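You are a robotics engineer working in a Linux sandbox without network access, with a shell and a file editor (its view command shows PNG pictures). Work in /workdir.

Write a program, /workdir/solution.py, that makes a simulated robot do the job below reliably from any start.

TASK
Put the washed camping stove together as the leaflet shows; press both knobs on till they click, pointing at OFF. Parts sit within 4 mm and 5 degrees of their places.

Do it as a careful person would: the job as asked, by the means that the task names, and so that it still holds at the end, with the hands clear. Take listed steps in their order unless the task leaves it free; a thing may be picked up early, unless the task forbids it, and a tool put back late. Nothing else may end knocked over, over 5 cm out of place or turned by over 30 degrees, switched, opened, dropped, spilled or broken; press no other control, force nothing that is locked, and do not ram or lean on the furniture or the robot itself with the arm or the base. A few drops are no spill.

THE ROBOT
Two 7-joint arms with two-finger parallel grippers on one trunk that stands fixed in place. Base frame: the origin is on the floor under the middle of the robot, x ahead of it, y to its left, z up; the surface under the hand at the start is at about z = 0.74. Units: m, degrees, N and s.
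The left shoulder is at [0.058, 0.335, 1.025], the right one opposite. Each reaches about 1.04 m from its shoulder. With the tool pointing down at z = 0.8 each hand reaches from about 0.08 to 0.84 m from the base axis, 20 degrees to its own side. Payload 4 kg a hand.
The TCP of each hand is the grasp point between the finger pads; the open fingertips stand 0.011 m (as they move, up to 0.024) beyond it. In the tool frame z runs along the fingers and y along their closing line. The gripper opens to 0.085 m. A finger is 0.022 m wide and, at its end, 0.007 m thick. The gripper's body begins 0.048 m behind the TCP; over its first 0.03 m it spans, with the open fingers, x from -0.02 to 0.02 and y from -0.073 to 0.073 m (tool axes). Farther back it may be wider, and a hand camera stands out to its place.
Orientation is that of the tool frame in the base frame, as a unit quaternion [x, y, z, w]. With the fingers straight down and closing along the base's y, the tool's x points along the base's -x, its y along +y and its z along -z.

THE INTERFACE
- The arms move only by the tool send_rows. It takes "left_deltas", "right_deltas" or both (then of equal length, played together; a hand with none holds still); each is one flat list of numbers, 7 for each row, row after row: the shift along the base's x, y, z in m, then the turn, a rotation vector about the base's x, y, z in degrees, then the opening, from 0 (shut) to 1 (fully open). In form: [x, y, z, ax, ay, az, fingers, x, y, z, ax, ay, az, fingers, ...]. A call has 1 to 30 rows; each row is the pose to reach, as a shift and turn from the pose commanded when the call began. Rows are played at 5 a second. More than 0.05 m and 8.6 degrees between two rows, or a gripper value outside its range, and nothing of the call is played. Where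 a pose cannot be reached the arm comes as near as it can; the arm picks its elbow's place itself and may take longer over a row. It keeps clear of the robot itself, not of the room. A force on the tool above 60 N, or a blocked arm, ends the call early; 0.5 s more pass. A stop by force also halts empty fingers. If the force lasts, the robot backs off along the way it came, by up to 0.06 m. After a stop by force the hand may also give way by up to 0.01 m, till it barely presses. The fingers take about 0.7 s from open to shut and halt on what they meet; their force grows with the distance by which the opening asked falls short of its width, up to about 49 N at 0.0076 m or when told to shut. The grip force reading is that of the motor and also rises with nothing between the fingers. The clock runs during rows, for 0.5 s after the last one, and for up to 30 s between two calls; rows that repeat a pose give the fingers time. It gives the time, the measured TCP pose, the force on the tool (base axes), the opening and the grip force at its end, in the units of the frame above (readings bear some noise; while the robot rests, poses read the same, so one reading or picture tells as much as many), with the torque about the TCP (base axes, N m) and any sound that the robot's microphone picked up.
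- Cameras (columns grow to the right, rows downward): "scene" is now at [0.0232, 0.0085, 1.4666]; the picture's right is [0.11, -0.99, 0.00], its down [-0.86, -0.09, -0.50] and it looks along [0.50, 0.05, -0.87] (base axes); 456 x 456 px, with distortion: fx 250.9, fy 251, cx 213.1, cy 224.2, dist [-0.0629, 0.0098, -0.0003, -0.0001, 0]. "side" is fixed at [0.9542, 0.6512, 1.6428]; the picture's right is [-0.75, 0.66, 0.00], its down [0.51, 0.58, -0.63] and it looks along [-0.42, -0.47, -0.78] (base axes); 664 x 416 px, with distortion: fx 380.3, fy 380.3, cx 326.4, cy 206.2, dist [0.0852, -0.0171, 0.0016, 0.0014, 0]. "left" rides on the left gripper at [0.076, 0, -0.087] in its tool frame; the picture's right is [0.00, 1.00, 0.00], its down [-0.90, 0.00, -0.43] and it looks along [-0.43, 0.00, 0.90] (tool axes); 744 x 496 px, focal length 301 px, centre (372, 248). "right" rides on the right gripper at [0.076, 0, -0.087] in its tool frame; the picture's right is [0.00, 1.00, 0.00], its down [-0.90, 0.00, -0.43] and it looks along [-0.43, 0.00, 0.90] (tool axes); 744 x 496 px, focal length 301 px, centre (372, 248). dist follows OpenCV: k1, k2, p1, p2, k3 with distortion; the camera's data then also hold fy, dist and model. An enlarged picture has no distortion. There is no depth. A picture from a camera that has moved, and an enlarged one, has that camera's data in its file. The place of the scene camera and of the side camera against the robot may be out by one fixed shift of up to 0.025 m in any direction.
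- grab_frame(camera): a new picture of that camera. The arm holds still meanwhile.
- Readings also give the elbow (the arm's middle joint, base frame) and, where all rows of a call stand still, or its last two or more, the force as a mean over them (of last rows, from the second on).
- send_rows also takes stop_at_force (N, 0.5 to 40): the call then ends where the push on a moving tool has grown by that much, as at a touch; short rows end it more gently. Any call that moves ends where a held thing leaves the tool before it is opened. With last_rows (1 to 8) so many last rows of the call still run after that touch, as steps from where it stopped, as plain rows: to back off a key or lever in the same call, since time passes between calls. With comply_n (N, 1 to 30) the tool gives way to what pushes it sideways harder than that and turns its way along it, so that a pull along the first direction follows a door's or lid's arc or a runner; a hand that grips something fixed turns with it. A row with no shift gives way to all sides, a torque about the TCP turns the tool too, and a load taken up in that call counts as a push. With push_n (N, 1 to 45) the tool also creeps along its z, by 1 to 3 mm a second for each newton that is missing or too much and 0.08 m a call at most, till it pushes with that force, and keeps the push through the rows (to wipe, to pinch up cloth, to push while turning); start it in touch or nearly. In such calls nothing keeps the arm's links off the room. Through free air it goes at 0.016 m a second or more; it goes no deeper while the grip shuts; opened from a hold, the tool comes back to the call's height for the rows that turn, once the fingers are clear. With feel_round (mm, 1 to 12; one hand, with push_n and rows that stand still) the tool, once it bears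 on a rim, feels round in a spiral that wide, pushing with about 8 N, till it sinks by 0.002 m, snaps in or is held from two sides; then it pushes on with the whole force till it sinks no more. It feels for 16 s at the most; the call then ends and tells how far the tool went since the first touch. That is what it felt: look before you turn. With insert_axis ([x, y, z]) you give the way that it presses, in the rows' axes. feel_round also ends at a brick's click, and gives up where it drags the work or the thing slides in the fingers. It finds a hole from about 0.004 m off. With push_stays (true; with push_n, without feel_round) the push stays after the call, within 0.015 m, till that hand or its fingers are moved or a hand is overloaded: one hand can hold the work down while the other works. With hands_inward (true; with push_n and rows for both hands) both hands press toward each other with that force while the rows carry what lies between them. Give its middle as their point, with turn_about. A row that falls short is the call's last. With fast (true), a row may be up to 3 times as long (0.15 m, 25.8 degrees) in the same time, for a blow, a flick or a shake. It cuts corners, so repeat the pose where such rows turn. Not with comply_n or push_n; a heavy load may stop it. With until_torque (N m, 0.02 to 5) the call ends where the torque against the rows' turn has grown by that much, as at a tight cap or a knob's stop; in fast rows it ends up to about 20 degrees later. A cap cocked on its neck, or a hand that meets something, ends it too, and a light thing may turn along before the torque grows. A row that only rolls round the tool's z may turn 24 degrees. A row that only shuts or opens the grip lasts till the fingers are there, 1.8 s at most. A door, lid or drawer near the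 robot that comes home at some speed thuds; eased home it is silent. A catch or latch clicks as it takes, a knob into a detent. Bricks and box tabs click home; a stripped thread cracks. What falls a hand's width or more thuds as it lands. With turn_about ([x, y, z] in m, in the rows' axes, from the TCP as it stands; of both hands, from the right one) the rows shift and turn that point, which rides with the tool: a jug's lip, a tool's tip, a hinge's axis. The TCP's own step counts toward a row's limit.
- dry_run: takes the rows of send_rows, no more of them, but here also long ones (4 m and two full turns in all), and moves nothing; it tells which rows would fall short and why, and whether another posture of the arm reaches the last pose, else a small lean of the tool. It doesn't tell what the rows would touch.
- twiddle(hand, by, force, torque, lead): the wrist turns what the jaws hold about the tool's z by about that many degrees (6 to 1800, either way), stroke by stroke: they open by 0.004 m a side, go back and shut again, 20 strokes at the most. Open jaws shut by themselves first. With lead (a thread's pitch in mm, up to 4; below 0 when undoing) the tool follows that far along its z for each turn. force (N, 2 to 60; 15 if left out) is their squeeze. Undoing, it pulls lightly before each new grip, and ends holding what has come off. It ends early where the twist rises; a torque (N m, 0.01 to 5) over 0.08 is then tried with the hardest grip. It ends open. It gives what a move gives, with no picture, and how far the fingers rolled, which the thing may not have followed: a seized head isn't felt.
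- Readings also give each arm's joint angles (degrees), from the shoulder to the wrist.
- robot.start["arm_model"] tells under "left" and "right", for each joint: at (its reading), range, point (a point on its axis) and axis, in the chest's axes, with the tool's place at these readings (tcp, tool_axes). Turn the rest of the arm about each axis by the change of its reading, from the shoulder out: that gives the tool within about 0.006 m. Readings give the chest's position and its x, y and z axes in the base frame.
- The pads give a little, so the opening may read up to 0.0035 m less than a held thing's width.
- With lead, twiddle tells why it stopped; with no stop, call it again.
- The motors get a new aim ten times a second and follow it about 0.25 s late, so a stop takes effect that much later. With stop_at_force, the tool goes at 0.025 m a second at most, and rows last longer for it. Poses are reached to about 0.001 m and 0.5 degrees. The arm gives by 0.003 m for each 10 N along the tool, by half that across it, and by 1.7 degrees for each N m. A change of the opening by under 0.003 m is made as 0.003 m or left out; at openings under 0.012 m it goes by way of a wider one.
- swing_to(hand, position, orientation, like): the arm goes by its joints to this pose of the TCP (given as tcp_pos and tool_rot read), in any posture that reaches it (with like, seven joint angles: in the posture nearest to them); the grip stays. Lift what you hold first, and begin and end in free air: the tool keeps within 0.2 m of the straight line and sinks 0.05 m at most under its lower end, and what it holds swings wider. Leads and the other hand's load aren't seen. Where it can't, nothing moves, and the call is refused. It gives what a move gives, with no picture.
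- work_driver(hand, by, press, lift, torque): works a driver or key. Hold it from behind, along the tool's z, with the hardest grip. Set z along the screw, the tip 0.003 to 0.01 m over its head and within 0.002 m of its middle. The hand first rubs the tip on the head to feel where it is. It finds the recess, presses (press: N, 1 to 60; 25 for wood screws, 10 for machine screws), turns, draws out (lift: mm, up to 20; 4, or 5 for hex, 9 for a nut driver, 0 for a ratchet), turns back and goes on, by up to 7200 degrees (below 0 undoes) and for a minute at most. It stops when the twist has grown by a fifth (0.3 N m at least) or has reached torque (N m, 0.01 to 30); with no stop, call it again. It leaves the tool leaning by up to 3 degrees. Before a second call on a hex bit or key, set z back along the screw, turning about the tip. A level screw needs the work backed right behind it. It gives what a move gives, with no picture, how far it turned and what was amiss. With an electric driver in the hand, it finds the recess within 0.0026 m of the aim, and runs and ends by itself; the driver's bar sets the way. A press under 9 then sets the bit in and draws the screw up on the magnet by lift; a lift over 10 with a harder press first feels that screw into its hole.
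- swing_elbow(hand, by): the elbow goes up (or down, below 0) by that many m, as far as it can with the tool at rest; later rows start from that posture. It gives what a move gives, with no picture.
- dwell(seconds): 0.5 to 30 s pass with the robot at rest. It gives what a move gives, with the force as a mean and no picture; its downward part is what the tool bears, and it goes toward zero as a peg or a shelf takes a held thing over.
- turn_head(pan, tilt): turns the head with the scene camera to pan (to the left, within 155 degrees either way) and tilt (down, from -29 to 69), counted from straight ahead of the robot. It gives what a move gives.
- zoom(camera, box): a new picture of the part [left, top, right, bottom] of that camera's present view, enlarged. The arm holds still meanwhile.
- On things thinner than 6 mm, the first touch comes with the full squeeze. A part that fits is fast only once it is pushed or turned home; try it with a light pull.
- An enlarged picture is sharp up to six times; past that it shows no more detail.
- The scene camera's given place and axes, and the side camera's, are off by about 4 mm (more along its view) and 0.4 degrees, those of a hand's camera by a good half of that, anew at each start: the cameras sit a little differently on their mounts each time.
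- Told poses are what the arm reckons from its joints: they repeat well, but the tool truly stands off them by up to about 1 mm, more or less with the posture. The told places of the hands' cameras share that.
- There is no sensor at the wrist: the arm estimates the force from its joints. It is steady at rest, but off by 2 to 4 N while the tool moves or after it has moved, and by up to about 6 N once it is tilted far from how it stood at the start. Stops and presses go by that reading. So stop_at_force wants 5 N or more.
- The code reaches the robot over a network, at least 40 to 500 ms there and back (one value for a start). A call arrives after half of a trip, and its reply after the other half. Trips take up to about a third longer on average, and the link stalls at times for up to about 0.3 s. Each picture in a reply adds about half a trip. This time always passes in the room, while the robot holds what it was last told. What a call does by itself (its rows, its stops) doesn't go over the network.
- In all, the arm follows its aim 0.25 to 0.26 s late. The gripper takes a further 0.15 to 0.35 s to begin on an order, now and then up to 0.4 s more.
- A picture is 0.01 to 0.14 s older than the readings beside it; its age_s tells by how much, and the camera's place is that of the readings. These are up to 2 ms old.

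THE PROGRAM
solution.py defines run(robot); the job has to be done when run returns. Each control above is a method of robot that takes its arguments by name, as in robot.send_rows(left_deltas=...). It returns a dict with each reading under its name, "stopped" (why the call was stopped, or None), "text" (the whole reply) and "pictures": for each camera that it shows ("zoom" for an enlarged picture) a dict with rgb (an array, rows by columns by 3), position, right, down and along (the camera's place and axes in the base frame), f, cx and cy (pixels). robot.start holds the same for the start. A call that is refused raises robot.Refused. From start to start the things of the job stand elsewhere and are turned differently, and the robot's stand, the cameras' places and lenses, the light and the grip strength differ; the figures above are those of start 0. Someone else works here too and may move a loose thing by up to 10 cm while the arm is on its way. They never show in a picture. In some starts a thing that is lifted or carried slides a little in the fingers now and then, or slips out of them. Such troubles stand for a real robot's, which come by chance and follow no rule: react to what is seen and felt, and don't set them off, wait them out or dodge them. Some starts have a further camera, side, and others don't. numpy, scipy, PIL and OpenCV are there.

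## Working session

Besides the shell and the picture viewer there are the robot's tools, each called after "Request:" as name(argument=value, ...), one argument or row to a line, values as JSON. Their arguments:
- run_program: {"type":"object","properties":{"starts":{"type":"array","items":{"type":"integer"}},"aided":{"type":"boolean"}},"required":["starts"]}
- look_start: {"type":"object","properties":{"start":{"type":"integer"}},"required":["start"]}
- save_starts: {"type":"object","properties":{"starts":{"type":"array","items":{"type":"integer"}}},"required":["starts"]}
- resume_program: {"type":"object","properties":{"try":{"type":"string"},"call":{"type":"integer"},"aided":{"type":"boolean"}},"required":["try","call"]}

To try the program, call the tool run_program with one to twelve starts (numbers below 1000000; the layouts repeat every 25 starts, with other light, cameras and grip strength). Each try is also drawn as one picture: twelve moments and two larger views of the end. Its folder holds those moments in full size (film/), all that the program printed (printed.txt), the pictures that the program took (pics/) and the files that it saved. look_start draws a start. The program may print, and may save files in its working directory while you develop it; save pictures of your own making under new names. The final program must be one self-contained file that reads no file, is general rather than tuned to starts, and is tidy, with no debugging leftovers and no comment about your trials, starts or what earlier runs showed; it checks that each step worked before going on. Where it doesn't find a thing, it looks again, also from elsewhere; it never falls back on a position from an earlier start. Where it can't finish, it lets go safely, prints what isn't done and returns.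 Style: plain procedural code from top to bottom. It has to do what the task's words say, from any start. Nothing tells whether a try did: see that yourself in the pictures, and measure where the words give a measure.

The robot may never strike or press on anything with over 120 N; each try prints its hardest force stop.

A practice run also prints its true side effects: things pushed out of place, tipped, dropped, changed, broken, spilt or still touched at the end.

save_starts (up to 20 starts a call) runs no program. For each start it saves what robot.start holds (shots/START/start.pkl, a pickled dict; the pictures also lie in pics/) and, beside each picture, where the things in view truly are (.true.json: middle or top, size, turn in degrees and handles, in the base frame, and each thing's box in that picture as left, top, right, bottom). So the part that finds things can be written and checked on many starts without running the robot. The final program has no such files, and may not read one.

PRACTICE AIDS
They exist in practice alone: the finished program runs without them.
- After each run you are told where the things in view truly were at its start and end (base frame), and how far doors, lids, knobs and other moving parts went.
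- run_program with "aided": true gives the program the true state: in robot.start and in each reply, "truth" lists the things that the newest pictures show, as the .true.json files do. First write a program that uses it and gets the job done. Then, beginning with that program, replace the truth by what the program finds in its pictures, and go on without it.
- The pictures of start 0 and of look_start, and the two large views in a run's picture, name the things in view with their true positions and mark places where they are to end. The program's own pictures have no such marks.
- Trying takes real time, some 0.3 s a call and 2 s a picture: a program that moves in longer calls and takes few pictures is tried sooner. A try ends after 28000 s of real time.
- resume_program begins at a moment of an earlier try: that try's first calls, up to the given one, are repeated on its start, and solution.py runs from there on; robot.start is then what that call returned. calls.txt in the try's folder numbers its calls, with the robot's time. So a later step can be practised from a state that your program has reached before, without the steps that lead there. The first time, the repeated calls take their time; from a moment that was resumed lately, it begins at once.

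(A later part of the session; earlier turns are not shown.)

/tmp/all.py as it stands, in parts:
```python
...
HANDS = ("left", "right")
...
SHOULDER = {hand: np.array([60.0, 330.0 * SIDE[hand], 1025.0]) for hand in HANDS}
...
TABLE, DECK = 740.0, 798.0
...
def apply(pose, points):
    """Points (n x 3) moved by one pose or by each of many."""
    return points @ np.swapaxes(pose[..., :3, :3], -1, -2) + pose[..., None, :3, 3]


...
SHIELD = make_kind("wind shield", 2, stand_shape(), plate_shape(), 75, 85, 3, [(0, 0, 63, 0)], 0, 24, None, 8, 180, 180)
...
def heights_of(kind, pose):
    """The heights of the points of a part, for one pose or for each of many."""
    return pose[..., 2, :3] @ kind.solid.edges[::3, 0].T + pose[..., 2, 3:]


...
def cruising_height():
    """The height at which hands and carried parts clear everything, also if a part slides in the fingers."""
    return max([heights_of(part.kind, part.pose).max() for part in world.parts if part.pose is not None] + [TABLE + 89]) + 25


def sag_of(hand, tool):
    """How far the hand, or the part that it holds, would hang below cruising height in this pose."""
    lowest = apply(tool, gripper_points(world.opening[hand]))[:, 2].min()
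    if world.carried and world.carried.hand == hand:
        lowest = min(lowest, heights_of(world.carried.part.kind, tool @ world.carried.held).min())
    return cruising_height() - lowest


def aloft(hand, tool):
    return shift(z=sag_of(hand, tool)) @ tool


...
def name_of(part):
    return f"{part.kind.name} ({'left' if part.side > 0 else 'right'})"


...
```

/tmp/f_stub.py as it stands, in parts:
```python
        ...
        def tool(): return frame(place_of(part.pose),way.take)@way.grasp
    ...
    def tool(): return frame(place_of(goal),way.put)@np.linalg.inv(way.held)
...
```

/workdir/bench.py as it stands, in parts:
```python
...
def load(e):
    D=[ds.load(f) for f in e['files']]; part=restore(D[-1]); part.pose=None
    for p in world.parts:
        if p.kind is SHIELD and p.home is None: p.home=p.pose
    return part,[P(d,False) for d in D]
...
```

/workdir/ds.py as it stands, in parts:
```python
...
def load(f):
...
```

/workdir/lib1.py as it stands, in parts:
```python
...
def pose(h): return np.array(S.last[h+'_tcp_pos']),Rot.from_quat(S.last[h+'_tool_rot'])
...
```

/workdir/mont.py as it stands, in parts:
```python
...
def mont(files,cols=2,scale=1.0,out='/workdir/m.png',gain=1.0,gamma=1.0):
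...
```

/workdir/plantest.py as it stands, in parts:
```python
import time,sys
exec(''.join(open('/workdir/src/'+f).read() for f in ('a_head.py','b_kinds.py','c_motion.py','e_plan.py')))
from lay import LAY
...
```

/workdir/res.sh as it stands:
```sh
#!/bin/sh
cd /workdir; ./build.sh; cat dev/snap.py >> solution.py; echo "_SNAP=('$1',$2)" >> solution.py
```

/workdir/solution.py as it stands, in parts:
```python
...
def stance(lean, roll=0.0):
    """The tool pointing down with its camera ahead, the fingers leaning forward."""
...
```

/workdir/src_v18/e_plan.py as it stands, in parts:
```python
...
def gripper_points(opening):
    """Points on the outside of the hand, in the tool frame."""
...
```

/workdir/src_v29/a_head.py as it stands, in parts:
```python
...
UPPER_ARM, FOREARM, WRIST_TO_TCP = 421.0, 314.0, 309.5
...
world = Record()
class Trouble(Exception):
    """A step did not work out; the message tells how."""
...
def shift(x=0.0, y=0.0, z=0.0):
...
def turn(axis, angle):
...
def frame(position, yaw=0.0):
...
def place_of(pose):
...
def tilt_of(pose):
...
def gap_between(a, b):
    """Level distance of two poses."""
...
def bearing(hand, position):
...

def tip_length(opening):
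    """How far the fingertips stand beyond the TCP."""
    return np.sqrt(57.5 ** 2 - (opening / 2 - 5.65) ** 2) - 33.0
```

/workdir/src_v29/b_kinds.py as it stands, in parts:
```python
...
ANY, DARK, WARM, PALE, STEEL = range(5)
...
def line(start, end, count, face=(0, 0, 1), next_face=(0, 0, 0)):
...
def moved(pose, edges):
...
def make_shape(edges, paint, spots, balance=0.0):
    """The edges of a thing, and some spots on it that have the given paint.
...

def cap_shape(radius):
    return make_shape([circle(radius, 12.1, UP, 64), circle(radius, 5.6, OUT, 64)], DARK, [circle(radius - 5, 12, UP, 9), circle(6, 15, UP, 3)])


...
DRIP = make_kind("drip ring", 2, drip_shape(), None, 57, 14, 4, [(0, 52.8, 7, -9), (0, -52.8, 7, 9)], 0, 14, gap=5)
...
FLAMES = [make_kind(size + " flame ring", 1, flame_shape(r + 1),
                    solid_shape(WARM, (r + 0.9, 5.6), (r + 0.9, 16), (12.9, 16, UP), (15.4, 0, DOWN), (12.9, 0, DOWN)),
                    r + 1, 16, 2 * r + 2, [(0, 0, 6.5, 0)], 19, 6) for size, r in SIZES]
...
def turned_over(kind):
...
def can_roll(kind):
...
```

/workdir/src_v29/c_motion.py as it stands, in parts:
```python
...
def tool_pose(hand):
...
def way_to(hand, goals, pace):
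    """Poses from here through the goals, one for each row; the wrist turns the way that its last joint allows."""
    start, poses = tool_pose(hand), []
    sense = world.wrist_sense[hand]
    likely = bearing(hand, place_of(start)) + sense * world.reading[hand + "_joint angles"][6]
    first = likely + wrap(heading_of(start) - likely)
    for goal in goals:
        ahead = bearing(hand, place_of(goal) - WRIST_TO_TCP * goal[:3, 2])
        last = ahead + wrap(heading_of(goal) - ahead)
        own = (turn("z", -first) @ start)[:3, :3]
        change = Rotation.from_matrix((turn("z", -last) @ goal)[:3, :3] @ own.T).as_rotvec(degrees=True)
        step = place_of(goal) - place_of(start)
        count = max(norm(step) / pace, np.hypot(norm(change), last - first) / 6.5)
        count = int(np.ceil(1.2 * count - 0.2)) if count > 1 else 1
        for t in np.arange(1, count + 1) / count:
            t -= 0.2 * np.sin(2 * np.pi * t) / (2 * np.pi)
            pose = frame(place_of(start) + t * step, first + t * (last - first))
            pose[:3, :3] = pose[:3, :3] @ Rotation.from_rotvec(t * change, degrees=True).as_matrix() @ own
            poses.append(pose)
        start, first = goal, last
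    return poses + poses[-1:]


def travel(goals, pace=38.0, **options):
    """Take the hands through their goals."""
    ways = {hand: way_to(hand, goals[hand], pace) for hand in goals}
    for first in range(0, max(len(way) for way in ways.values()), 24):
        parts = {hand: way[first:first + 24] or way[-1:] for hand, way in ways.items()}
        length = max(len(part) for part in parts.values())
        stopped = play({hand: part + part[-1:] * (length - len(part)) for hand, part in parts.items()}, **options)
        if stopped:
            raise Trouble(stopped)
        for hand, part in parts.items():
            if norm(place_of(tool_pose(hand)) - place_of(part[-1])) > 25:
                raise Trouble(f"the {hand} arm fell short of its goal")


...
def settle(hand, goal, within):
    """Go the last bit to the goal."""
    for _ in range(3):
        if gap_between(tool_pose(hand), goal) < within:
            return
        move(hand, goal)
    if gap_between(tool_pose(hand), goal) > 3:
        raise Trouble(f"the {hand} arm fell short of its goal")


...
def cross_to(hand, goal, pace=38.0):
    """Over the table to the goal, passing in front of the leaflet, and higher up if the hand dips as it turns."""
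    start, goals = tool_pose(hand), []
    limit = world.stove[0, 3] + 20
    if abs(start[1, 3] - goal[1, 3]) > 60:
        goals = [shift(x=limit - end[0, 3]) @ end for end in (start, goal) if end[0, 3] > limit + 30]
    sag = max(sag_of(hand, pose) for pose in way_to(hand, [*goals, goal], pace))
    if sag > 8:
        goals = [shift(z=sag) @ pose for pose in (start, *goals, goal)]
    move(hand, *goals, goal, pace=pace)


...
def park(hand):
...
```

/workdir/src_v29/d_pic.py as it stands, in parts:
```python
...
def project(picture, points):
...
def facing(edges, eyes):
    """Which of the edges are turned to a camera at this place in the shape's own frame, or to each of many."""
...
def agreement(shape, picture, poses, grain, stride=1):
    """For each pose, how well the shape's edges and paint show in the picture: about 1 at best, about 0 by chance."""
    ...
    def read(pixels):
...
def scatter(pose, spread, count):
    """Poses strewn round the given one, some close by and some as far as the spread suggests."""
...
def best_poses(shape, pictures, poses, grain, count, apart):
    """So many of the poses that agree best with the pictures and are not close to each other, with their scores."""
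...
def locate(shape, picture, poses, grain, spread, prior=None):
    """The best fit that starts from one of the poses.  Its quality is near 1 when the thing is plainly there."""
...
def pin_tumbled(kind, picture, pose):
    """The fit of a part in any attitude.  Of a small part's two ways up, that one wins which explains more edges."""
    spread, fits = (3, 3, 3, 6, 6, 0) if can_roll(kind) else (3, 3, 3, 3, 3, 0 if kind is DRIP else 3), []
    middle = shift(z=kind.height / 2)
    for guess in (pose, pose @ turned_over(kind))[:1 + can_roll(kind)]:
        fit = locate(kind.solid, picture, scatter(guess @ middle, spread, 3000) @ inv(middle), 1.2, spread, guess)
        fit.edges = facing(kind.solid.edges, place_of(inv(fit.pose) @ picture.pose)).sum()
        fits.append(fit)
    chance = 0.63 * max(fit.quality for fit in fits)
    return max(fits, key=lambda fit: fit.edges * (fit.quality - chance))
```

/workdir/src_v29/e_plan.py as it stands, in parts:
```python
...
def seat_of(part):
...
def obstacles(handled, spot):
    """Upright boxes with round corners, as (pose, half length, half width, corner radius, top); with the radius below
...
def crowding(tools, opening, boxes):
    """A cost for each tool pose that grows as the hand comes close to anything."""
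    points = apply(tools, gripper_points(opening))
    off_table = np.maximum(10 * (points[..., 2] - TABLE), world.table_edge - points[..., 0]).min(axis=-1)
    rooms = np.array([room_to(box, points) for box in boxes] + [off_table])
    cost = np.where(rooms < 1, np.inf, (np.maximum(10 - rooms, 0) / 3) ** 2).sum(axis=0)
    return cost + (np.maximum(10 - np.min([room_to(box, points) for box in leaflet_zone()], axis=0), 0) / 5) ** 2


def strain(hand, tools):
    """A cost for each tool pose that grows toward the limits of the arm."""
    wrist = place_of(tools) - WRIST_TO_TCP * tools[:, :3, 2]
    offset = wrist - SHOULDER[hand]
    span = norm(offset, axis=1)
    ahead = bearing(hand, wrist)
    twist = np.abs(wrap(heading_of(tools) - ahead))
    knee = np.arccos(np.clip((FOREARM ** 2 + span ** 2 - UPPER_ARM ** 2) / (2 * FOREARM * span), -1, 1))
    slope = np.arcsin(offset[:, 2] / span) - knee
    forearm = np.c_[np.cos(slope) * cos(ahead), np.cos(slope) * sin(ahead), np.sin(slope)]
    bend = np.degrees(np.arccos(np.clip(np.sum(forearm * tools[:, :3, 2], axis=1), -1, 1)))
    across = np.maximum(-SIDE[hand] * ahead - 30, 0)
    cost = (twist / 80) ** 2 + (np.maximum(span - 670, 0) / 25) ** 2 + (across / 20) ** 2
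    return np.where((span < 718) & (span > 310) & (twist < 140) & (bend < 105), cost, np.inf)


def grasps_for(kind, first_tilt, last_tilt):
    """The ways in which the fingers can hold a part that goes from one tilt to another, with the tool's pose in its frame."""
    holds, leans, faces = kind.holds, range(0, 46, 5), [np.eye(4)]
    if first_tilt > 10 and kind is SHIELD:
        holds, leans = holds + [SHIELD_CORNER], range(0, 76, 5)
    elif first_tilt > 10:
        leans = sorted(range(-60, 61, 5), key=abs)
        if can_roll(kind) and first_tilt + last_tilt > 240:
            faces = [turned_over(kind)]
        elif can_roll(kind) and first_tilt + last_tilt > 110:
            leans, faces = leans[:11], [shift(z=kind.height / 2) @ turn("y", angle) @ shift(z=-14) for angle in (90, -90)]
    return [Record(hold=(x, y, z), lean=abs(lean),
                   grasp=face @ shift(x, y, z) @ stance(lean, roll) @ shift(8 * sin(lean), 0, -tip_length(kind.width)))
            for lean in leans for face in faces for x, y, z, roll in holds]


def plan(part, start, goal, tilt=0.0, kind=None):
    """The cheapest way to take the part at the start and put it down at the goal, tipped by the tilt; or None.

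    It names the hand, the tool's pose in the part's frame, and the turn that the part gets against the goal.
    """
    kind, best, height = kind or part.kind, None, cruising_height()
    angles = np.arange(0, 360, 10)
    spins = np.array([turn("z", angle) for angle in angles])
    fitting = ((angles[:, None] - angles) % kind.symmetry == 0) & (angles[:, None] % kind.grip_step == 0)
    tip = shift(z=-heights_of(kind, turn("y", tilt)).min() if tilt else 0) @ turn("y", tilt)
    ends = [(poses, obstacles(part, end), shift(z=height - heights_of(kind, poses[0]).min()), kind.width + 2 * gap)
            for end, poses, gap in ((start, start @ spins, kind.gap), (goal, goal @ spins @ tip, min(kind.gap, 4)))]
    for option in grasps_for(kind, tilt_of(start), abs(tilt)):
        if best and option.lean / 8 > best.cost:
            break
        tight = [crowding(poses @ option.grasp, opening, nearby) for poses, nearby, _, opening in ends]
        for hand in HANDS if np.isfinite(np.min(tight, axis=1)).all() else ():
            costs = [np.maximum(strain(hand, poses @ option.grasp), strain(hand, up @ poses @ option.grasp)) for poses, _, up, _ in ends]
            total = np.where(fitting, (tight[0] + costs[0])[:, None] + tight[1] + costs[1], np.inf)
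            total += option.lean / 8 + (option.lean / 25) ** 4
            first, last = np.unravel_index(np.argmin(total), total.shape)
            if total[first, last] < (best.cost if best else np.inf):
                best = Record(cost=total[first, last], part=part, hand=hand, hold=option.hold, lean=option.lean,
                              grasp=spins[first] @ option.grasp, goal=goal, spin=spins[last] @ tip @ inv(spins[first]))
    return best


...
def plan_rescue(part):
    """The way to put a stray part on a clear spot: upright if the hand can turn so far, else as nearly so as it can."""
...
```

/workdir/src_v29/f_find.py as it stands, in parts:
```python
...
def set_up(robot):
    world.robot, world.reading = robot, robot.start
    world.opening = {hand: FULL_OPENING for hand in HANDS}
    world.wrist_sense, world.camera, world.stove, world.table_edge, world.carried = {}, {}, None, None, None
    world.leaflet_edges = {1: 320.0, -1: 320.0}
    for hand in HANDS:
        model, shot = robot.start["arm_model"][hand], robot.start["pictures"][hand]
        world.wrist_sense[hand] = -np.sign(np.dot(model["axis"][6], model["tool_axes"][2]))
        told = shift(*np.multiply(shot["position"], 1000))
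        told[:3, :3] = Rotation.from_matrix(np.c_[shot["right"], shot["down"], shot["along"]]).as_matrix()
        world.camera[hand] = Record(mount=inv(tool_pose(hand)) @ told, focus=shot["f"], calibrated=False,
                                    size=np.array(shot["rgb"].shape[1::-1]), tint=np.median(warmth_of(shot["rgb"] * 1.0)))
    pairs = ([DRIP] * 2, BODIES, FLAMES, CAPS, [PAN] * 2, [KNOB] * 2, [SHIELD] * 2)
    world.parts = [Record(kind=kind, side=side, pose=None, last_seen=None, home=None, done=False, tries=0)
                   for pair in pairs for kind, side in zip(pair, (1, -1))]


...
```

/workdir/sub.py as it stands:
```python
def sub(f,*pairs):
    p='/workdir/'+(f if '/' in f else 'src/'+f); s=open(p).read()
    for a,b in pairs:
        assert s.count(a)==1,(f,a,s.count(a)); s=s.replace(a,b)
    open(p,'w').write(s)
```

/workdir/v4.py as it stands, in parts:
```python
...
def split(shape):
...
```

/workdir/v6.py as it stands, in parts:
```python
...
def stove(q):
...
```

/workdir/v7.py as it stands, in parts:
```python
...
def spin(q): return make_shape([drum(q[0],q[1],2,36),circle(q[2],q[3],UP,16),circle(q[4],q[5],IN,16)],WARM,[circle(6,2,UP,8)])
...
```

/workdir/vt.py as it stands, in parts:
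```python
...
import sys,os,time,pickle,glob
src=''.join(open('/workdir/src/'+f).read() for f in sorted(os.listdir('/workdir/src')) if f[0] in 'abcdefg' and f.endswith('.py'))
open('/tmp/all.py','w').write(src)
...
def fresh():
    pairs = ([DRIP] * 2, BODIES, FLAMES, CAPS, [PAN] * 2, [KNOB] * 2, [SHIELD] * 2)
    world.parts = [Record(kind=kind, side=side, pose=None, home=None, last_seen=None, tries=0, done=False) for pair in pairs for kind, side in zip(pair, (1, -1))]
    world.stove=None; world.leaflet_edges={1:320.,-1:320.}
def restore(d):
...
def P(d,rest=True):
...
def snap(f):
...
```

```bash
cd /workdir && cat > /tmp/v.py <<'E'
import sys; sys.path.insert(0,'/workdir')
from vt import *
for n in list(range(111,124))+list(range(257,270)):
    d=pickle.load(open('runs/030_start19/pic%03d.pkl'%n,'rb'))
    print(n,d['tag'][:14],d['clock'],[(t['centre'],t['yaw'],t['tilt']) for t in d['truth'] if 'knob' in t['name'] and t['tilt']>20])
ims=[]
for n in (115,116,121,136,261,262):
    d=ds.load('runs/030_start19/pic%03d.pkl'%n)
    im=(255*(d['shot']['rgb'][:,:,::-1]/255.)**.7).astype(np.uint8); im=cv2.resize(im,(450,300)); cv2.putText(im,str(n),(3,14),0,.45,(0,255,0),1); ims.append(im)
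mont(ims,3)
E
python3 /tmp/v.py
```

```text
111 look_down_on k 687.5 [([0.592, 0.015, 0.756], -71.0, 90)]
112 look_down_on k 695.9 [([0.592, 0.015, 0.756], -71.0, 90)]
113 look_down_on k 698.0 [([0.592, 0.015, 0.756], -71.0, 90)]
114 look_down_on k 711.0 [([0.592, 0.015, 0.756], -71.0, 90)]
115 confirm knob 711.0 [([0.592, 0.015, 0.756], -71.0, 90)]
116 confirm knob 730.5 [([0.592, 0.015, 0.756], -71.0, 90)]
117 look_down_on k 747.5 [([0.592, 0.015, 0.756], -71.0, 90)]
118 look_down_on k 756.1 [([0.592, 0.015, 0.756], -71.0, 90)]
119 look_down_on k 758.3 [([0.592, 0.015, 0.756], -71.0, 90)]
120 look_down_on k 771.0 [([0.592, 0.015, 0.756], -71.0, 90)]
121 confirm knob 771.0 [([0.592, 0.015, 0.756], -71.0, 90)]
122 look_down_on k 776.5 [([0.592, 0.015, 0.756], -71.0, 90)]
123 confirm knob 776.5 [([0.592, 0.015, 0.756], -71.0, 90)]
257 look_down_on k 1438.8 [([0.592, 0.015, 0.756], -71.0, 90)]
258 look_down_on k 1441.0 [([0.592, 0.015, 0.756], -71.0, 90)]
259 look_down_on k 1443.2 [([0.592, 0.015, 0.756], -71.0, 90)]
260 look_down_on k 1455.9 [([0.592, 0.015, 0.756], -71.0, 90)]
261 confirm knob 1455.9 [([0.592, 0.015, 0.756], -71.0, 90)]
262 confirm knob 1472.0 [([0.592, 0.015, 0.756], -71.0, 90)]
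263 look_down_on k 1490.9 [([0.592, 0.015, 0.756], -71.0, 90)]
264 look_down_on k 1500.2 [([0.592, 0.015, 0.756], -71.0, 90)]
265 look_down_on k 1502.5 [([0.592, 0.015, 0.756], -71.0, 90)]
266 look_down_on k 1515.2 [([0.592, 0.015, 0.756], -71.0, 90)]
267 confirm knob 1515.2 [([0.592, 0.015, 0.756], -71.0, 90)]
268 confirm knob 1531.2 [([0.592, 0.015, 0.756], -71.0, 90)]
269 look_down_on k 1549.5 [([0.592, 0.015, 0.756], -71.0, 90)]
```

View /workdir/m.png

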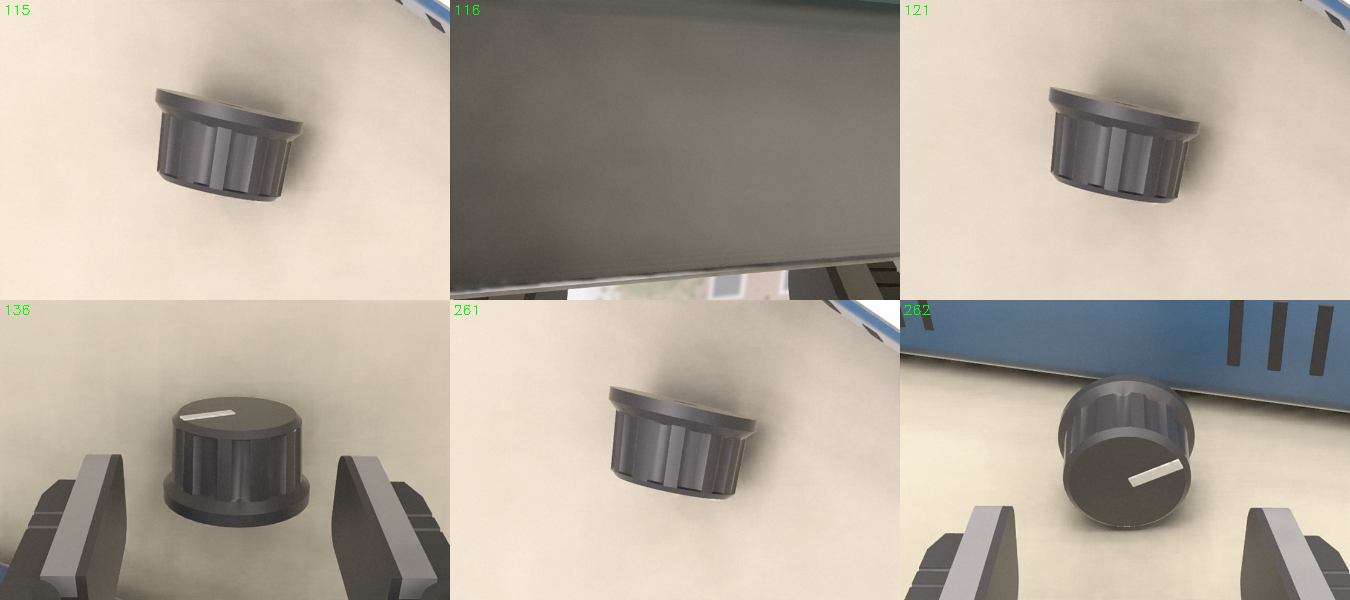

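```bash
cd /workdir && cat > /tmp/e2.py <<'E'
import sys; sys.path.insert(0,'/workdir')
from sub import sub
sub('b_kinds.py',
('''def cap_shape(radius):''','''def slots_shape(radius):
    """The slots that run outward at the rim of a flame ring's top."""
    slot = line((radius - 3, 0, 16), (radius - 1, 0, 16), 1)
    return make_shape([moved(turn("z", angle), slot) for angle in range(0, 360, 3)], ANY, [slot])


def cap_shape(radius):'''))
sub('c_motion.py',
('''    start, goals = tool_pose(hand), []
    limit = world.stove[0, 3] + 20
    if abs(start[1, 3] - goal[1, 3]) > 60:
        goals''','''    start, goals = tool_pose(hand), []
    if world.stove is not None and abs(start[1, 3] - goal[1, 3]) > 60:
        limit = world.stove[0, 3] + 20
        goals'''),
('''            if norm(place_of(tool_pose(hand)) - place_of(part[-1])) > 25:
                raise Trouble(f"the {hand} arm fell short of its goal")
''','''            check_arrival(hand, part[-1], 25)
'''),
('''    if gap_between(tool_pose(hand), goal) > 3:
        raise Trouble(f"the {hand} arm fell short of its goal")
''','''    check_arrival(hand, goal, 4)
'''),
('''def travel(goals''','''def check_arrival(hand, goal, within):
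    """Where the arm has fallen short, note the place of its wrist, so that later plans keep away from there."""
    if norm(place_of(tool_pose(hand)) - place_of(goal)) > within:
        world.awkward[hand].append(wrist_of(goal))
        raise Trouble(f"the {hand} arm fell short of its goal")


def travel(goals'''),
("bearing(hand, place_of(goal) - WRIST_TO_TCP * goal[:3, 2])","bearing(hand, wrist_of(goal))"))
sub('a_head.py',('''def tip_length''','''def wrist_of(tool):
    return place_of(tool) - WRIST_TO_TCP * tool[..., :3, 2]


def tip_length'''))
sub('d_pic.py',
('''    spread, fits = (3, 3, 3, 6, 6, 0) if can_roll(kind) else (3, 3, 3, 3, 3, 0 if kind is DRIP else 3), []
    middle = shift(z=kind.height / 2)
    for guess in (pose, pose @ turned_over(kind))[:1 + can_roll(kind)]:
        fit = locate(kind.solid, picture, scatter(guess @ middle, spread, 3000) @ inv(middle), 1.2, spread, guess)
        fit.edges = facing(kind.solid.edges, place_of(inv(fit.pose) @ picture.pose)).sum()
        fits.append(fit)
    chance = 0.63 * max(fit.quality for fit in fits)
    return max(fits, key=lambda fit: fit.edges * (fit.quality - chance))
''','''    spread = (3, 3, 3, 6, 6, 0) if can_roll(kind) else (3, 3, 3, 3, 3, 0 if kind is DRIP else 3)
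    middle = shift(z=kind.height / 2)
    fits = [locate(kind.solid, picture, scatter(guess @ middle, spread, 3000) @ inv(middle), 1.2, spread, guess)
            for guess in (pose, pose @ turned_over(kind))[:1 + can_roll(kind)]]
    chance = 0.63 * max(fit.quality for fit in fits)
    for fit in fits:
        eye = place_of(inv(fit.pose) @ picture.pose)
        fit.support = facing(kind.solid.edges, eye).sum() * (fit.quality - chance)
        if kind in FLAMES:
            slots = slots_shape(kind.radius)
            fit.support += facing(slots.edges, eye).sum() * (agreement(slots, picture, fit.pose[None], 1.2)[0] - 0.3)
    return max(fits, key=lambda fit: fit.support)
'''))
E
python3 /tmp/e2.py; cat > /tmp/v.py <<'E'
import sys; sys.path.insert(0,'/workdir')
from vt import *
R=pickle.load(open('cache/flip.pkl','rb'))
S=[r for r in R if r[1]=='ring']
out=[]
for r in S:
    f='/workdir/runs/'+r[0]; d=ds.load(f); p=P(d); k=p.part.kind
    t=min([t for t in d['truth'] if t['name']==k.name],key=lambda t:norm(project(p,np.array([t['centre']])*1e3)[0]-p.size/2)); c=np.array(t['centre'])*1e3
    poses=np.array([frame(c,y)@turn('y',t['tilt'])@shift(z=-k.height/2) for y in range(0,360,5)])
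    g=best_poses(k.solid,[p],poses,2,1,1)[0].pose
    fit=pin_tumbled(k,p,g); sl=slots_shape(k.radius)
    out.append((t['tilt'],round(tilt_of(fit.pose)),r[4]>220,[round(float(agreement(sl,p,q[None],1.2)[0]),2) for q in (fit.pose,fit.pose@turned_over(k))]))
print([o for o in out if o[0]>20 or o[1]>20]); print(sorted(o[3][0] for o in out if o[0]<20))
E
python3 /tmp/v.py
```

```text
[(180, 174, np.True_, [-0.0, -0.33]), (180, 180, np.False_, [-0.0, -0.14]), (180, 180, np.True_, [-0.0, -0.54]), (180, 172, np.False_, [-0.0, -0.78]), (90, 90, np.True_, [0.42, -0.0]), (90, 90, np.False_, [0.27, -0.0]), (164, 165, np.True_, [-0.0, -0.45]), (164, 165, np.False_, [-0.0, -0.19]), (0, 175, np.False_, [-0.0, -0.18]), (0, 175, np.True_, [-0.0, -0.36]), (0, 180, np.True_, [-0.0, -0.16]), (0, 171, np.True_, [-0.0, 0.31]), (0, 174, np.True_, [-0.0, -0.37])]
[-0.0, -0.0, -0.0, -0.0, -0.0, 0.25, 0.28, 0.29, 0.32, 0.32, 0.33, 0.36, 0.38, 0.5, 0.5, 0.5, 0.51, 0.52, 0.54, 0.54, 0.54, 0.54, 0.55, 0.55, 0.55, 0.55, 0.55, 0.56, 0.56, 0.56, 0.56, 0.56, 0.57, 0.57, 0.58, 0.58, 0.58, 0.58, 0.59, 0.59, 0.59, 0.59, 0.59, 0.59, 0.6, 0.6, 0.61, 0.61, 0.61, 0.61, 0.62, 0.62, 0.62, 0.63, 0.63, 0.64, 0.64, 0.64, 0.64, 0.64, 0.64, 0.64, 0.65, 0.65, 0.65, 0.65, 0.65, 0.66, 0.66, 0.67, 0.67, 0.68, 0.69]
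```

```bash
cd /workdir && cat > /tmp/e3.py <<'E'
import sys; sys.path.insert(0,'/workdir')
from sub import sub
sub('d_pic.py',("(agreement(slots, picture, fit.pose[None], 1.2)[0] - 0.3)","agreement(slots, picture, fit.pose[None], 1.2)[0]"))
sub('e_plan.py',
("10 * (points[..., 2] - TABLE),","10 * (points[..., 2] - TABLE - 1),"),
("    wrist = place_of(tools) - WRIST_TO_TCP * tools[:, :3, 2]\n","    wrist = wrist_of(tools)\n"),
('''    return np.where((span < 718) & (span > 310) & (twist < 140) & (bend < 105), cost, np.inf)
''','''    cost += (np.maximum(300 - norm(wrist[:, :2], axis=1), 0) / 20) ** 2
    for place in world.awkward[hand]:
        cost += np.maximum(100 - norm(wrist - place, axis=1), 0) / 2
    return np.where((span < 718) & (span > 310) & (twist < 140) & (bend < 105), cost, np.inf)
'''),
('''    ends = [(poses, obstacles(part, end), shift(z=height - heights_of(kind, poses[0]).min()), kind.width + 2 * gap)
            for end, poses, gap in ((start, start @ spins, kind.gap), (goal, goal @ spins @ tip, min(kind.gap, 4)))]
    for option in grasps_for(kind, tilt_of(start), abs(tilt)):
        if best and option.lean / 8 > best.cost:
            break
        tight = [crowding(poses @ option.grasp, opening, nearby) for poses, nearby, _, opening in ends]
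        for hand in HANDS if np.isfinite(np.min(tight, axis=1)).all() else ():
            costs = [np.maximum(strain(hand, poses @ option.grasp), strain(hand, up @ poses @ option.grasp)) for poses, _, up, _ in ends]
            total = np.where(fitting, (tight[0] + costs[0])[:, None] + tight[1] + costs[1], np.inf)
''','''    round_start, round_goal = obstacles(part, start), obstacles(part, goal)
    for option in grasps_for(kind, tilt_of(start), abs(tilt)):
        if best and option.lean / 8 > best.cost:
            break
        taking, putting = start @ spins @ option.grasp, goal @ spins @ tip @ option.grasp
        tight = [np.max([crowding(taking @ shift(z=-back), kind.width + 2 * kind.gap, round_start)
                         for back in ((0,) if tilt_of(start) < 10 else (0, 22, 45))], axis=0),
                 crowding(putting, kind.width + 2 * min(kind.gap, 4), round_goal)]
        for hand in HANDS if np.isfinite(np.min(tight, axis=1)).all() else ():
            costs = [np.maximum(strain(hand, tools), strain(hand, shift(z=height - end[2, 3] + abs(tilt) / 2) @ tools))
                     for tools, end in ((taking, start), (putting, goal))]
            total = np.where(fitting, (tight[0] + costs[0])[:, None] + tight[1] + costs[1], np.inf)
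'''))
sub('f_find.py',
("    world.leaflet_edges = {1: 320.0, -1: 320.0}\n","    world.leaflet_edges, world.awkward = {1: 320.0, -1: 320.0}, {hand: [] for hand in HANDS}\n"))
sub('./vt.py',("world.leaflet_edges={1:320.,-1:320.}","world.leaflet_edges={1:320.,-1:320.}; world.awkward={h:[] for h in HANDS}"))
E
python3 /tmp/e3.py; python3 /tmp/v.py | head -1; cat > /tmp/v2.py <<'E'
import sys; sys.path.insert(0,'/workdir')
from vt import *
import re
# lift needed against the one assumed, and wrist places
for run,pat in (('030_start10','knob (left)'),('030_start13','knob (right)'),('030_start17','large flame ring (left)'),('030_start16','wind shield (left)'),('030_start13','wind shield (left)'),('030_start12','large burner cap'),('030_start18','small burner cap')):
    L=open('runs/%s/log.txt'%run).read().split('\n')
    for i,l in enumerate(L):
        if l.startswith('== '+pat) and 'TILT' in l and L[i-1].startswith('-- call'):
            snap('runs/%s/snap%04d.pkl'%(run,int(L[i-1].split()[2])))
            part=[p for p in world.parts if name_of(p).startswith(pat)][0]
            t=time.process_time(); w=plan(part,part.pose,seat_of(part)) if part.kind is SHIELD else plan_rescue(part); t=time.process_time()-t
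            if w is None: print(run,l,'None'); break
            world.carried=w; w.held=inv(w.grasp); world.opening[w.hand]=part.kind.width
            a,b=part.pose@w.grasp,w.goal@w.spin@w.grasp
            print(run,l[3:].split(' t=')[1],'->',w.hand,w.lean,round(w.cost,1),round(tilt_of(w.goal@w.spin)),'sag',round(sag_of(w.hand,a)),round(sag_of(w.hand,b)),'assumed',round(cruising_height()-740),'wrists',wrist_of(a).round(),wrist_of(b).round(),'cpu %.1f'%t)
            way=[norm(wrist_of(q)-SHOULDER[w.hand]) for q in (aloft(w.hand,a),aloft(w.hand,b))]; print('    spans',np.round(way))
            break
E
python3 /tmp/v2.py
```

```text
[(180, 174, np.True_, [-0.0, -0.33]), (180, 180, np.False_, [-0.0, -0.14]), (180, 180, np.True_, [-0.0, -0.54]), (180, 172, np.False_, [-0.0, -0.78]), (90, 90, np.True_, [0.42, -0.0]), (90, 90, np.False_, [0.27, -0.0]), (164, 165, np.True_, [-0.0, -0.45]), (164, 165, np.False_, [-0.0, -0.19]), (0, 175, np.True_, [-0.0, -0.36]), (0, 180, np.True_, [-0.0, -0.16]), (0, 171, np.True_, [-0.0, 0.31]), (0, 174, np.True_, [-0.0, -0.37])]
030_start10 553 ('left', 'lean 35', 'cost 42.6') TILT 176 goal 75 -> right 0 45.4 180 sag 139 138 assumed 138 wrists [ 495.  -89. 1078.] [ 521. -511. 1078.] cpu 1.5
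    spans [533. 531.]
030_start13 728 ('right', 'lean 35', 'cost 32.1') TILT 175 goal 75 -> right 35 32.1 75 sag 137 138 assumed 138 wrists [ 409.  180. 1037.] [418. 138. 871.] cpu 2.0
    spans [636. 590.]
030_start17 226 ('right', 'lean 15', 'cost 28.4') TILT 177 goal 75 -> right 15 28.4 75 sag 119 190 assumed 114 wrists [ 474.   45. 1066.] [219. 222. 767.] cpu 1.5
    spans [581. 578.]
030_start16 1253 ('left', 'lean 30', 'cost 9.5') TILT 90 goal 0 -> left 30 41.8 0 sag 203 80 assumed 138 wrists [179.  50. 742.] [ 445.  236. 1147.] cpu 0.9
    spans [315. 445.]
030_start13 1042 ('left', 'lean 35', 'cost 9.9') TILT 90 goal 0 -> left 35 17.6 0 sag 203 80 assumed 138 wrists [231.  82. 742.] [ 470.  286. 1132.] cpu 0.9
    spans [312. 453.]
030_start12 257 ('left', 'lean 30', 'cost 27.7') TILT 174 goal 75 -> left 0 45.5 180 sag 123 119 assumed 119 wrists [ 575.  528. 1070.] [ 490.  390. 1072.] cpu 1.5
    spans [577. 465.]
030_start18 522 ('right', 'lean 0', 'cost 46.0') TILT 173 goal 180 -> right 5 46.8 180 sag 128 124 assumed 124 wrists [ 666. -418. 1073.] [ 494. -275. 1074.] cpu 1.6
    spans [638. 470.]
```

```bash
cd /workdir && cat > /tmp/e4.py <<'E'
import sys; sys.path.insert(0,'/workdir')
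from sub import sub
sub('c_motion.py',
('''    """Poses from here through the goals, one for each row; the wrist turns the way that its last joint allows."""
''','''    """Poses from here through the goals, one for each row.

    The hand turns the way that its last joint allows.  Where it also tips far, it does so about the wrist.
    """
'''),
('''        step = place_of(goal) - place_of(start)
        count = max(norm(step) / pace, np.hypot(norm(change), last - first) / 6.5)
''','''        arm = WRIST_TO_TCP if min(start[2, 2], goal[2, 2]) > -0.6 or max(start[2, 2], goal[2, 2]) > -0.6 else 0
        pivot, angle = place_of(start @ shift(z=-arm)), np.hypot(norm(change), last - first)
        step = place_of(goal @ shift(z=-arm)) - pivot
        count = max((norm(step) + arm * np.radians(angle)) / pace, angle / 6.5)
'''),
("        arm = WRIST_TO_TCP if min(start[2, 2], goal[2, 2]) > -0.6 or max(start[2, 2], goal[2, 2]) > -0.6 else 0\n","        arm = WRIST_TO_TCP if max(start[2, 2], goal[2, 2]) > -0.6 else 0\n"),
("frame(place_of(start) + t * step,","frame(pivot + t * step,"),
("            poses.append(pose)\n","            poses.append(pose @ shift(z=arm))\n"),
("Where it also tips far, it does so about the wrist.","Where it leans far, it turns about the wrist."))
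E
python3 /tmp/e4.py; ./res.sh 030_start14 21 2>&1; ls runs/030_start14 | grep snap | head -2; cat >> solution.py <<'E'

def work_through():
    hand='left'; park('right'); park(hand); out=[]
    for x in (370,420,470):
      for y in range(0,561,80):
        row=''
        for h in range(-75,76,15):
            tool=frame((x,y,742),h)@stance(90)
            start=tool_pose(hand); W=way_to(hand,[shift(z=200)@tool,tool],38.); W=W[::-1][::max(1,-(-len(W)//28))][::-1]; numbers=[]
            for pose in W:
                numbers+=[*(place_of(pose)-place_of(start))/1000,*Rotation.from_matrix(pose[:3,:3]@start[:3,:3].T).as_rotvec(degrees=True),.3]
            try: t=world.robot._r.dry_run(left_deltas=[float(v) for v in numbers])['text']
            except world.robot.Refused as r: t='REF '+str(r)
            out.append((tool,t))
    _pk.dump(out,open('dry.pkl','wb')); print(out[0][1]); print(out[30][1])
E
```

```text
snap0021.pkl
snap0038.pkl
```

Request:
resume_program(
  try="030_start14",
  call=21,
)

```text
start 14: the program ran to its end; ended at 71 s after 266 calls; force stops 0; side effects: none; picture: runs/031_start14/film.png
truly, at the start (base frame, m): drip ring middle [0.513, 0.2, 0.747], turned -91.0 degrees; large burner body middle [0.513, 0.075, 0.75], turned -80.0 degrees; large flame ring middle [0.518, -0.27, 0.748], turned 91.0 degrees; large burner cap middle [0.566, 0.332, 0.747], turned 11.0 degrees; pan support middle [0.745, 0.2, 0.768], turned -110.0 degrees; wind shield middle [0.822, 0.332, 0.786], turned -82.0 degrees; drip ring middle [0.58, -0.395, 0.747], turned -90.0 degrees; small burner body middle [0.464, -0.16, 0.75], turned -86.0 degrees; small flame ring middle [0.488, -0.397, 0.748], turned 91.0 degrees; small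 burner cap middle [0.536, -0.506, 0.747], turned 144.0 degrees; pan support middle [0.731, -0.414, 0.768], turned 101.0 degrees; wind shield middle [0.667, -0.534, 0.786], turned -92.0 degrees; stove knob middle [0.471, 0.001, 0.75], turned 171.0 degrees; stove knob middle [0.524, -0.143, 0.75], turned 146.0 degrees; camping stove middle [0.707, -0.1, 0.781], turned -90.0 degrees; shield stand middle [0.667, -0.534, 0.755], turned -92.0 degrees
truly, at the end (base frame, m): drip ring middle [0.513, 0.2, 0.747], turned -91.0 degrees; large burner body middle [0.513, 0.075, 0.75], turned -80.0 degrees; large flame ring middle [0.518, -0.27, 0.748], turned 91.0 degrees; large burner cap middle [0.566, 0.332, 0.747], turned 11.0 degrees; pan support middle [0.745, 0.2, 0.768], turned -110.0 degrees; wind shield middle [0.822, 0.332, 0.786], turned -82.0 degrees; drip ring middle [0.58, -0.395, 0.747], turned -90.0 degrees; small burner body middle [0.464, -0.16, 0.75], turned -86.0 degrees; small flame ring middle [0.488, -0.397, 0.748], turned 91.0 degrees; small burner cap middle [0.536, -0.506, 0.747], turned 144.0 degrees; pan support middle [0.731, -0.414, 0.768], turned 101.0 degrees; wind shield middle [0.667, -0.534, 0.786], turned -92.0 degrees; stove knob middle [0.471, 0.001, 0.75], turned 171.0 degrees; stove knob middle [0.524, -0.143, 0.75], turned 146.0 degrees; shield stand middle [0.667, -0.534, 0.755], turned -92.0 degrees
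Not done: drip ring (left), drip ring (right), large burner body (left), small burner body (right), large flame ring (left), small flame ring (right), large burner cap (left), small burner cap (right), pan support (left), pan support (right), knob (left), knob (right), wind shield (left), wind shield (right)
JOINTS [-42.3   6.9  -1.8  97.   -6.3  64.6 -27.7] [37.9  8.4 48.  99.3  3.9 75.5 13.7]
END t=29 cpu=1
```

```bash
cd /workdir && cat runs/031_start14/log.txt | cut -c1-500 | head -20
```

```text
every row is in reach
left hand would fall short: row 13, 14, 15, 16, 17, 18, 19, 20, 21, 22, 23, 24 (row 13: the arm would meet the robot's body; short by 0.012 m and 3.0 degrees; no clear posture reaches the last pose from here; it does with the tool turned by [-8.0, 8.0, -11.0] degrees about the base axes)
Not done: drip ring (left), drip ring (right), large burner body (left), small burner body (right), large flame ring (left), small flame ring (right), large burner cap (left), small burner cap (right), pan support (left), pan support (right), knob (left), knob (right), wind shield (left), wind shield (right)
JOINTS [-42.3   6.9  -1.8  97.   -6.3  64.6 -27.7] [37.9  8.4 48.  99.3  3.9 75.5 13.7]
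END t=29 cpu=1
```

```bash
cd /workdir && cat > /tmp/v.py <<'E'
import sys; sys.path.insert(0,'/workdir')
from vt import *
fresh()
O=pickle.load(open('runs/031_start14/dry.pkl','rb'))
for i in range(0,len(O),11):
    row=O[i:i+11]
    c=lambda t:'.' if 'every row' in t else 'B' if 'body' in t else 'J'+t.split('joint ')[1][0] if 'joint ' in t else '?'
    print(place_of(row[0][0])[:2].round(),' '.join('%-2s%4.0f|'%(c(t),min(strain('left',p[None])[0],999)) for p,t in row))
print([ (wrist_of(p)[:2].round().tolist()) for p,t in O if 'body' in t and norm(wrist_of(p)[:2])>250])
E
python3 /tmp/v.py
```

```text
[370.   0.] .    1| J4 999| J4 999| J4 999| J4 102| J4 154| J4 103| B   43| B   12| .  999| J6 999|
[370.  80.] .    1| J4 999| J4 999| J4 999| J4  48| J4 110| J4 141| J4  85| B   31| .  999| .  999|
[370. 160.] .    2| J4   1| J4 999| J4 999| J4 999| J4  52| J4 103| J4 107| B   55| .   16| .    6|
[370. 240.] .    2| .    2| J4   2| J4 999| J4 999| J4 999| J4  49| J4  78| J4  61| .   23| .    5|
[370. 320.] .    3| .    2| .    2| J4   2| J4 999| J4 999| J4 999| ?   35| J4  41| J4  20| .    4|
[370. 400.] .    3| .    2| .    2| .    2| J4   2| J4 999| J4 999| J4 999| J4  14| J4   9| .    3|
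[370. 480.] .    3| .    3| .    2| .    2| .    2| J4   1| J4 999| J4 999| J4 999| J4   2| .    2|
[370. 560.] .  999| .    3| .    2| .    2| .    2| .    1| J4 999| J4 999| J4 999| J4   1| .    1|
[420.   0.] .    1| J4 999| J4 999| J4 999| J4  66| J4  97| J4  68| B   25| B    7| .  999| J6 999|
[420.  80.] .    1| J4 999| J4 999| J4 999| J4 999| J4  74| J4  88| B   50| B   15| .  999| .  999|
[420. 160.] .    2| .    1| J4 999| J4 999| J4 999| J4  33| J4  67| J4  61| B   27| .    6| .  999|
[420. 240.] .    2| .    2| J4   1| J4 999| J4 999| J4 999| ?   30| J4  45| J4  29| .    7| .    4|
[420. 320.] .    2| .    2| .    2| J4   1| J4 999| J4 999| J4 999| J4  18| J4  18| .    6| .    3|
[420. 400.] .    3| .    2| .    2| .    1| J4   1| J4 999| J4 999| J4 999| J4   4| .    2| .    2|
[420. 480.] .    3| .    2| .    2| .    2| .    1| J4   1| J4 999| J4 999| J4 999| J4   1| .    2|
[420. 560.] .  999| .    3| .    2| .    2| .    1| .    1| J4 999| J4 999| J4 999| J4   1| .    1|
[470.   0.] .    1| .  999| J4 999| J4 999| J4 999| J4  54| B   37| B   12| .    6| .  999| J6 999|
[470.  80.] .    1| .    1| J4 999| J4 999| J4 999| J4  41| J4  47| B   24| .    6| .  999| .  999|
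[470. 160.] .    1| .    1| J4 999| J4 999| J4 999| J4 999| J4  35| B   29| .    9| .    4| .  999|
[470. 240.] .    2| .    1| .    1| J4 999| J4 999| J4 999| J4  13| J4  20| .    9| .    4| .    3|
[470. 320.] .    2| .    2| .    1| J4   1| J4 999| J4 999| J4 999| J4   6| .    5| .    3| .    3|
[470. 400.] .    2| .    2| .    2| .    1| J4 999| J4 999| J4 999| J4 999| J4   1| .    2| .    2|
[470. 480.] .  999| .    2| .    2| .    1| .    1| J4 999| J4 999| J4 999| J4 999| .    1| .    2|
[470. 560.] .  999| .    2| .    2| .    2| .    1| .    1| J4 999| J4 999| J4 999| .    1| .    1|
[[151.0, -219.0], [201.0, -219.0], [202.0, -155.0]]
```

```bash
cd /workdir && cat > /tmp/e5.py <<'E'
import sys; sys.path.insert(0,'/workdir')
from sub import sub
sub('e_plan.py',
('''    cost = (twist / 80) ** 2 + (np.maximum(span - 670, 0) / 25) ** 2 + (across / 20) ** 2
    cost += (np.maximum(300 - norm(wrist[:, :2], axis=1), 0) / 20) ** 2
''','''    cost = (twist / 80) ** 2 + (np.maximum(np.abs(span - 490) - 180, 0) / 25) ** 2 + (across / 20) ** 2
    cost += (np.maximum(300 - norm(wrist[:, :2], axis=1), 0) / 15) ** 2
'''),
("(span > 310)","(span > 265)"),
('''            costs = [np.maximum(strain(hand, tools), strain(hand, shift(z=height - end[2, 3] + abs(tilt) / 2) @ tools))
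                     for tools, end in ((taking, start), (putting, goal))]
''','''            costs = [np.maximum(strain(hand, tools), strain(hand, lifted(tools, end[2, 3], height)))
                     for tools, end in ((taking, start), (putting, goal))]
'''),
('''def grasps_for''','''def lifted(tools, underside, height):
    """The tool poses, raised till the hand and the underside of what it holds are at this height."""
    raised = tools.copy()
    raised[:, 2, 3] += height - np.minimum(apply(tools, gripper_points(20))[..., 2].min(axis=1), underside)
    return raised


def grasps_for'''))
E
python3 /tmp/e5.py; cat > /tmp/v.py <<'E'
import sys; sys.path.insert(0,'/workdir')
from vt import *
fresh()
O=pickle.load(open('runs/031_start14/dry.pkl','rb'))
for i in range(0,len(O),11):
    row=O[i:i+11]
    c=lambda t:'.' if 'every row' in t else 'B' if 'body' in t else 'J'+t.split('joint ')[1][0] if 'joint ' in t else '?'
    print(place_of(row[0][0])[:2].round(),' '.join('%-2s%4.0f|'%(c(t),min(max(strain('left',np.array([p,shift(z=200)@p]))),999)) for p,t in row))
E
python3 /tmp/v.py; python3 /tmp/v2.py
```

```text
[370.   0.] .  999| J4 999| J4 999| J4 999| J4 999| J4 265| J4 176| B   68| B  999| .  999| J6 999|
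[370.  80.] .  999| J4 999| J4 999| J4 999| J4 999| J4 999| J4 243| J4 143| B   48| .  999| .  999|
[370. 160.] .    4| J4 999| J4 999| J4 999| J4 999| J4 999| J4 999| J4 183| B   92| .   22| .  999|
[370. 240.] .    2| .  999| J4 999| J4 999| J4 999| J4 999| J4 999| J4 999| J4 103| .   36| .    5|
[370. 320.] .    3| .    2| .  999| J4 999| J4 999| J4 999| J4 999| ?  999| J4 999| J4  32| .    4|
[370. 400.] .    3| .    2| .    2| .  999| J4 999| J4 999| J4 999| J4 999| J4 999| J4 999| .    3|
[370. 480.] .  999| .    3| .    2| .    2| .  999| J4 999| J4 999| J4 999| J4 999| J4 999| .    3|
[370. 560.] .  999| .  999| .    2| .    2| .    2| .  999| J4 999| J4 999| J4 999| J4 999| .  999|
[420.   0.] .    1| J4 999| J4 999| J4 999| J4 115| J4 167| J4 115| B   39| B  999| .  999| J6 999|
[420.  80.] .    1| J4 999| J4 999| J4 999| J4 999| J4 129| J4 150| B   83| B   21| .  999| .  999|
[420. 160.] .    2| .  999| J4 999| J4 999| J4 999| J4 999| J4 116| J4 104| B   42| .    6| .  999|
[420. 240.] .    2| .    3| J4 999| J4 999| J4 999| J4 999| ?  999| J4  78| J4  48| .    9| .    4|
[420. 320.] .    2| .    2| .    5| J4 999| J4 999| J4 999| J4 999| J4 999| J4  30| .    7| .    3|
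[420. 400.] .    3| .    2| .    2| .  999| J4 999| J4 999| J4 999| J4 999| J4 999| .    3| .    2|
[420. 480.] .  999| .    2| .    2| .    2| .  999| J4 999| J4 999| J4 999| J4 999| J4 999| .    2|
[420. 560.] .  999| .  999| .    2| .    2| .    1| .  999| J4 999| J4 999| J4 999| J4 999| .    1|
[470.   0.] .    1| .  999| J4 999| J4 999| J4 999| J4  92| B   61| B   16| .  999| .  999| J6 999|
[470.  80.] .    1| .    3| J4 999| J4 999| J4 999| J4  70| J4  79| B   38| .    6| .  999| .  999|
[470. 160.] .    1| .    2| J4 999| J4 999| J4 999| J4 999| J4  60| B   47| .   13| .    4| .  999|
[470. 240.] .    2| .    1| .  999| J4 999| J4 999| J4 999| J4 999| J4  33| .   14| .    4| .    3|
[470. 320.] .    2| .    2| .    2| J4 999| J4 999| J4 999| J4 999| J4 999| .    6| .    3| .    3|
[470. 400.] .    2| .    2| .    2| .    3| J4 999| J4 999| J4 999| J4 999| J4 999| .    2| .    2|
[470. 480.] .  999| .    2| .    2| .    1| .    4| J4 999| J4 999| J4 999| J4 999| .    2| .    2|
[470. 560.] .  999| .  999| .    2| .    2| .    1| .  999| J4 999| J4 999| J4 999| .    3| .    1|
030_start10 553 ('left', 'lean 35', 'cost 42.6') TILT 176 goal 75 -> right 20 28.2 75 sag 139 166 assumed 138 wrists [ 555.    6. 1066.] [ 208. -566.  787.] cpu 1.6
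    spans [625. 288.]
030_start13 728 ('right', 'lean 35', 'cost 32.1') TILT 175 goal 75 -> right 35 32.1 75 sag 137 138 assumed 138 wrists [ 409.  180. 1037.] [418. 138. 871.] cpu 2.1
    spans [636. 590.]
030_start17 226 ('right', 'lean 15', 'cost 28.4') TILT 177 goal 75 -> right 15 28.4 75 sag 119 190 assumed 114 wrists [ 474.   45. 1066.] [219. 222. 767.] cpu 1.5
    spans [581. 578.]
030_start16 1253 ('left', 'lean 30', 'cost 9.5') TILT 90 goal 0 -> left 30 67.0 0 sag 203 80 assumed 138 wrists [179.  50. 742.] [ 445.  236. 1147.] cpu 0.9
    spans [315. 445.]
030_start13 1042 ('left', 'lean 35', 'cost 9.9') TILT 90 goal 0 -> left 35 23.6 0 sag 203 80 assumed 138 wrists [231.  82. 742.] [ 470.  286. 1132.] cpu 1.0
    spans [312. 453.]
030_start12 257 ('left', 'lean 30', 'cost 27.7') TILT 174 goal 75 -> left 0 45.5 180 sag 123 119 assumed 119 wrists [ 575.  528. 1070.] [ 490.  390. 1072.] cpu 1.5
    spans [577. 465.]
030_start18 522 ('right', 'lean 0', 'cost 46.0') TILT 173 goal 180 -> right 5 46.8 180 sag 128 124 assumed 124 wrists [ 666. -418. 1073.] [ 494. -275. 1074.] cpu 1.7
    spans [638. 470.]
```

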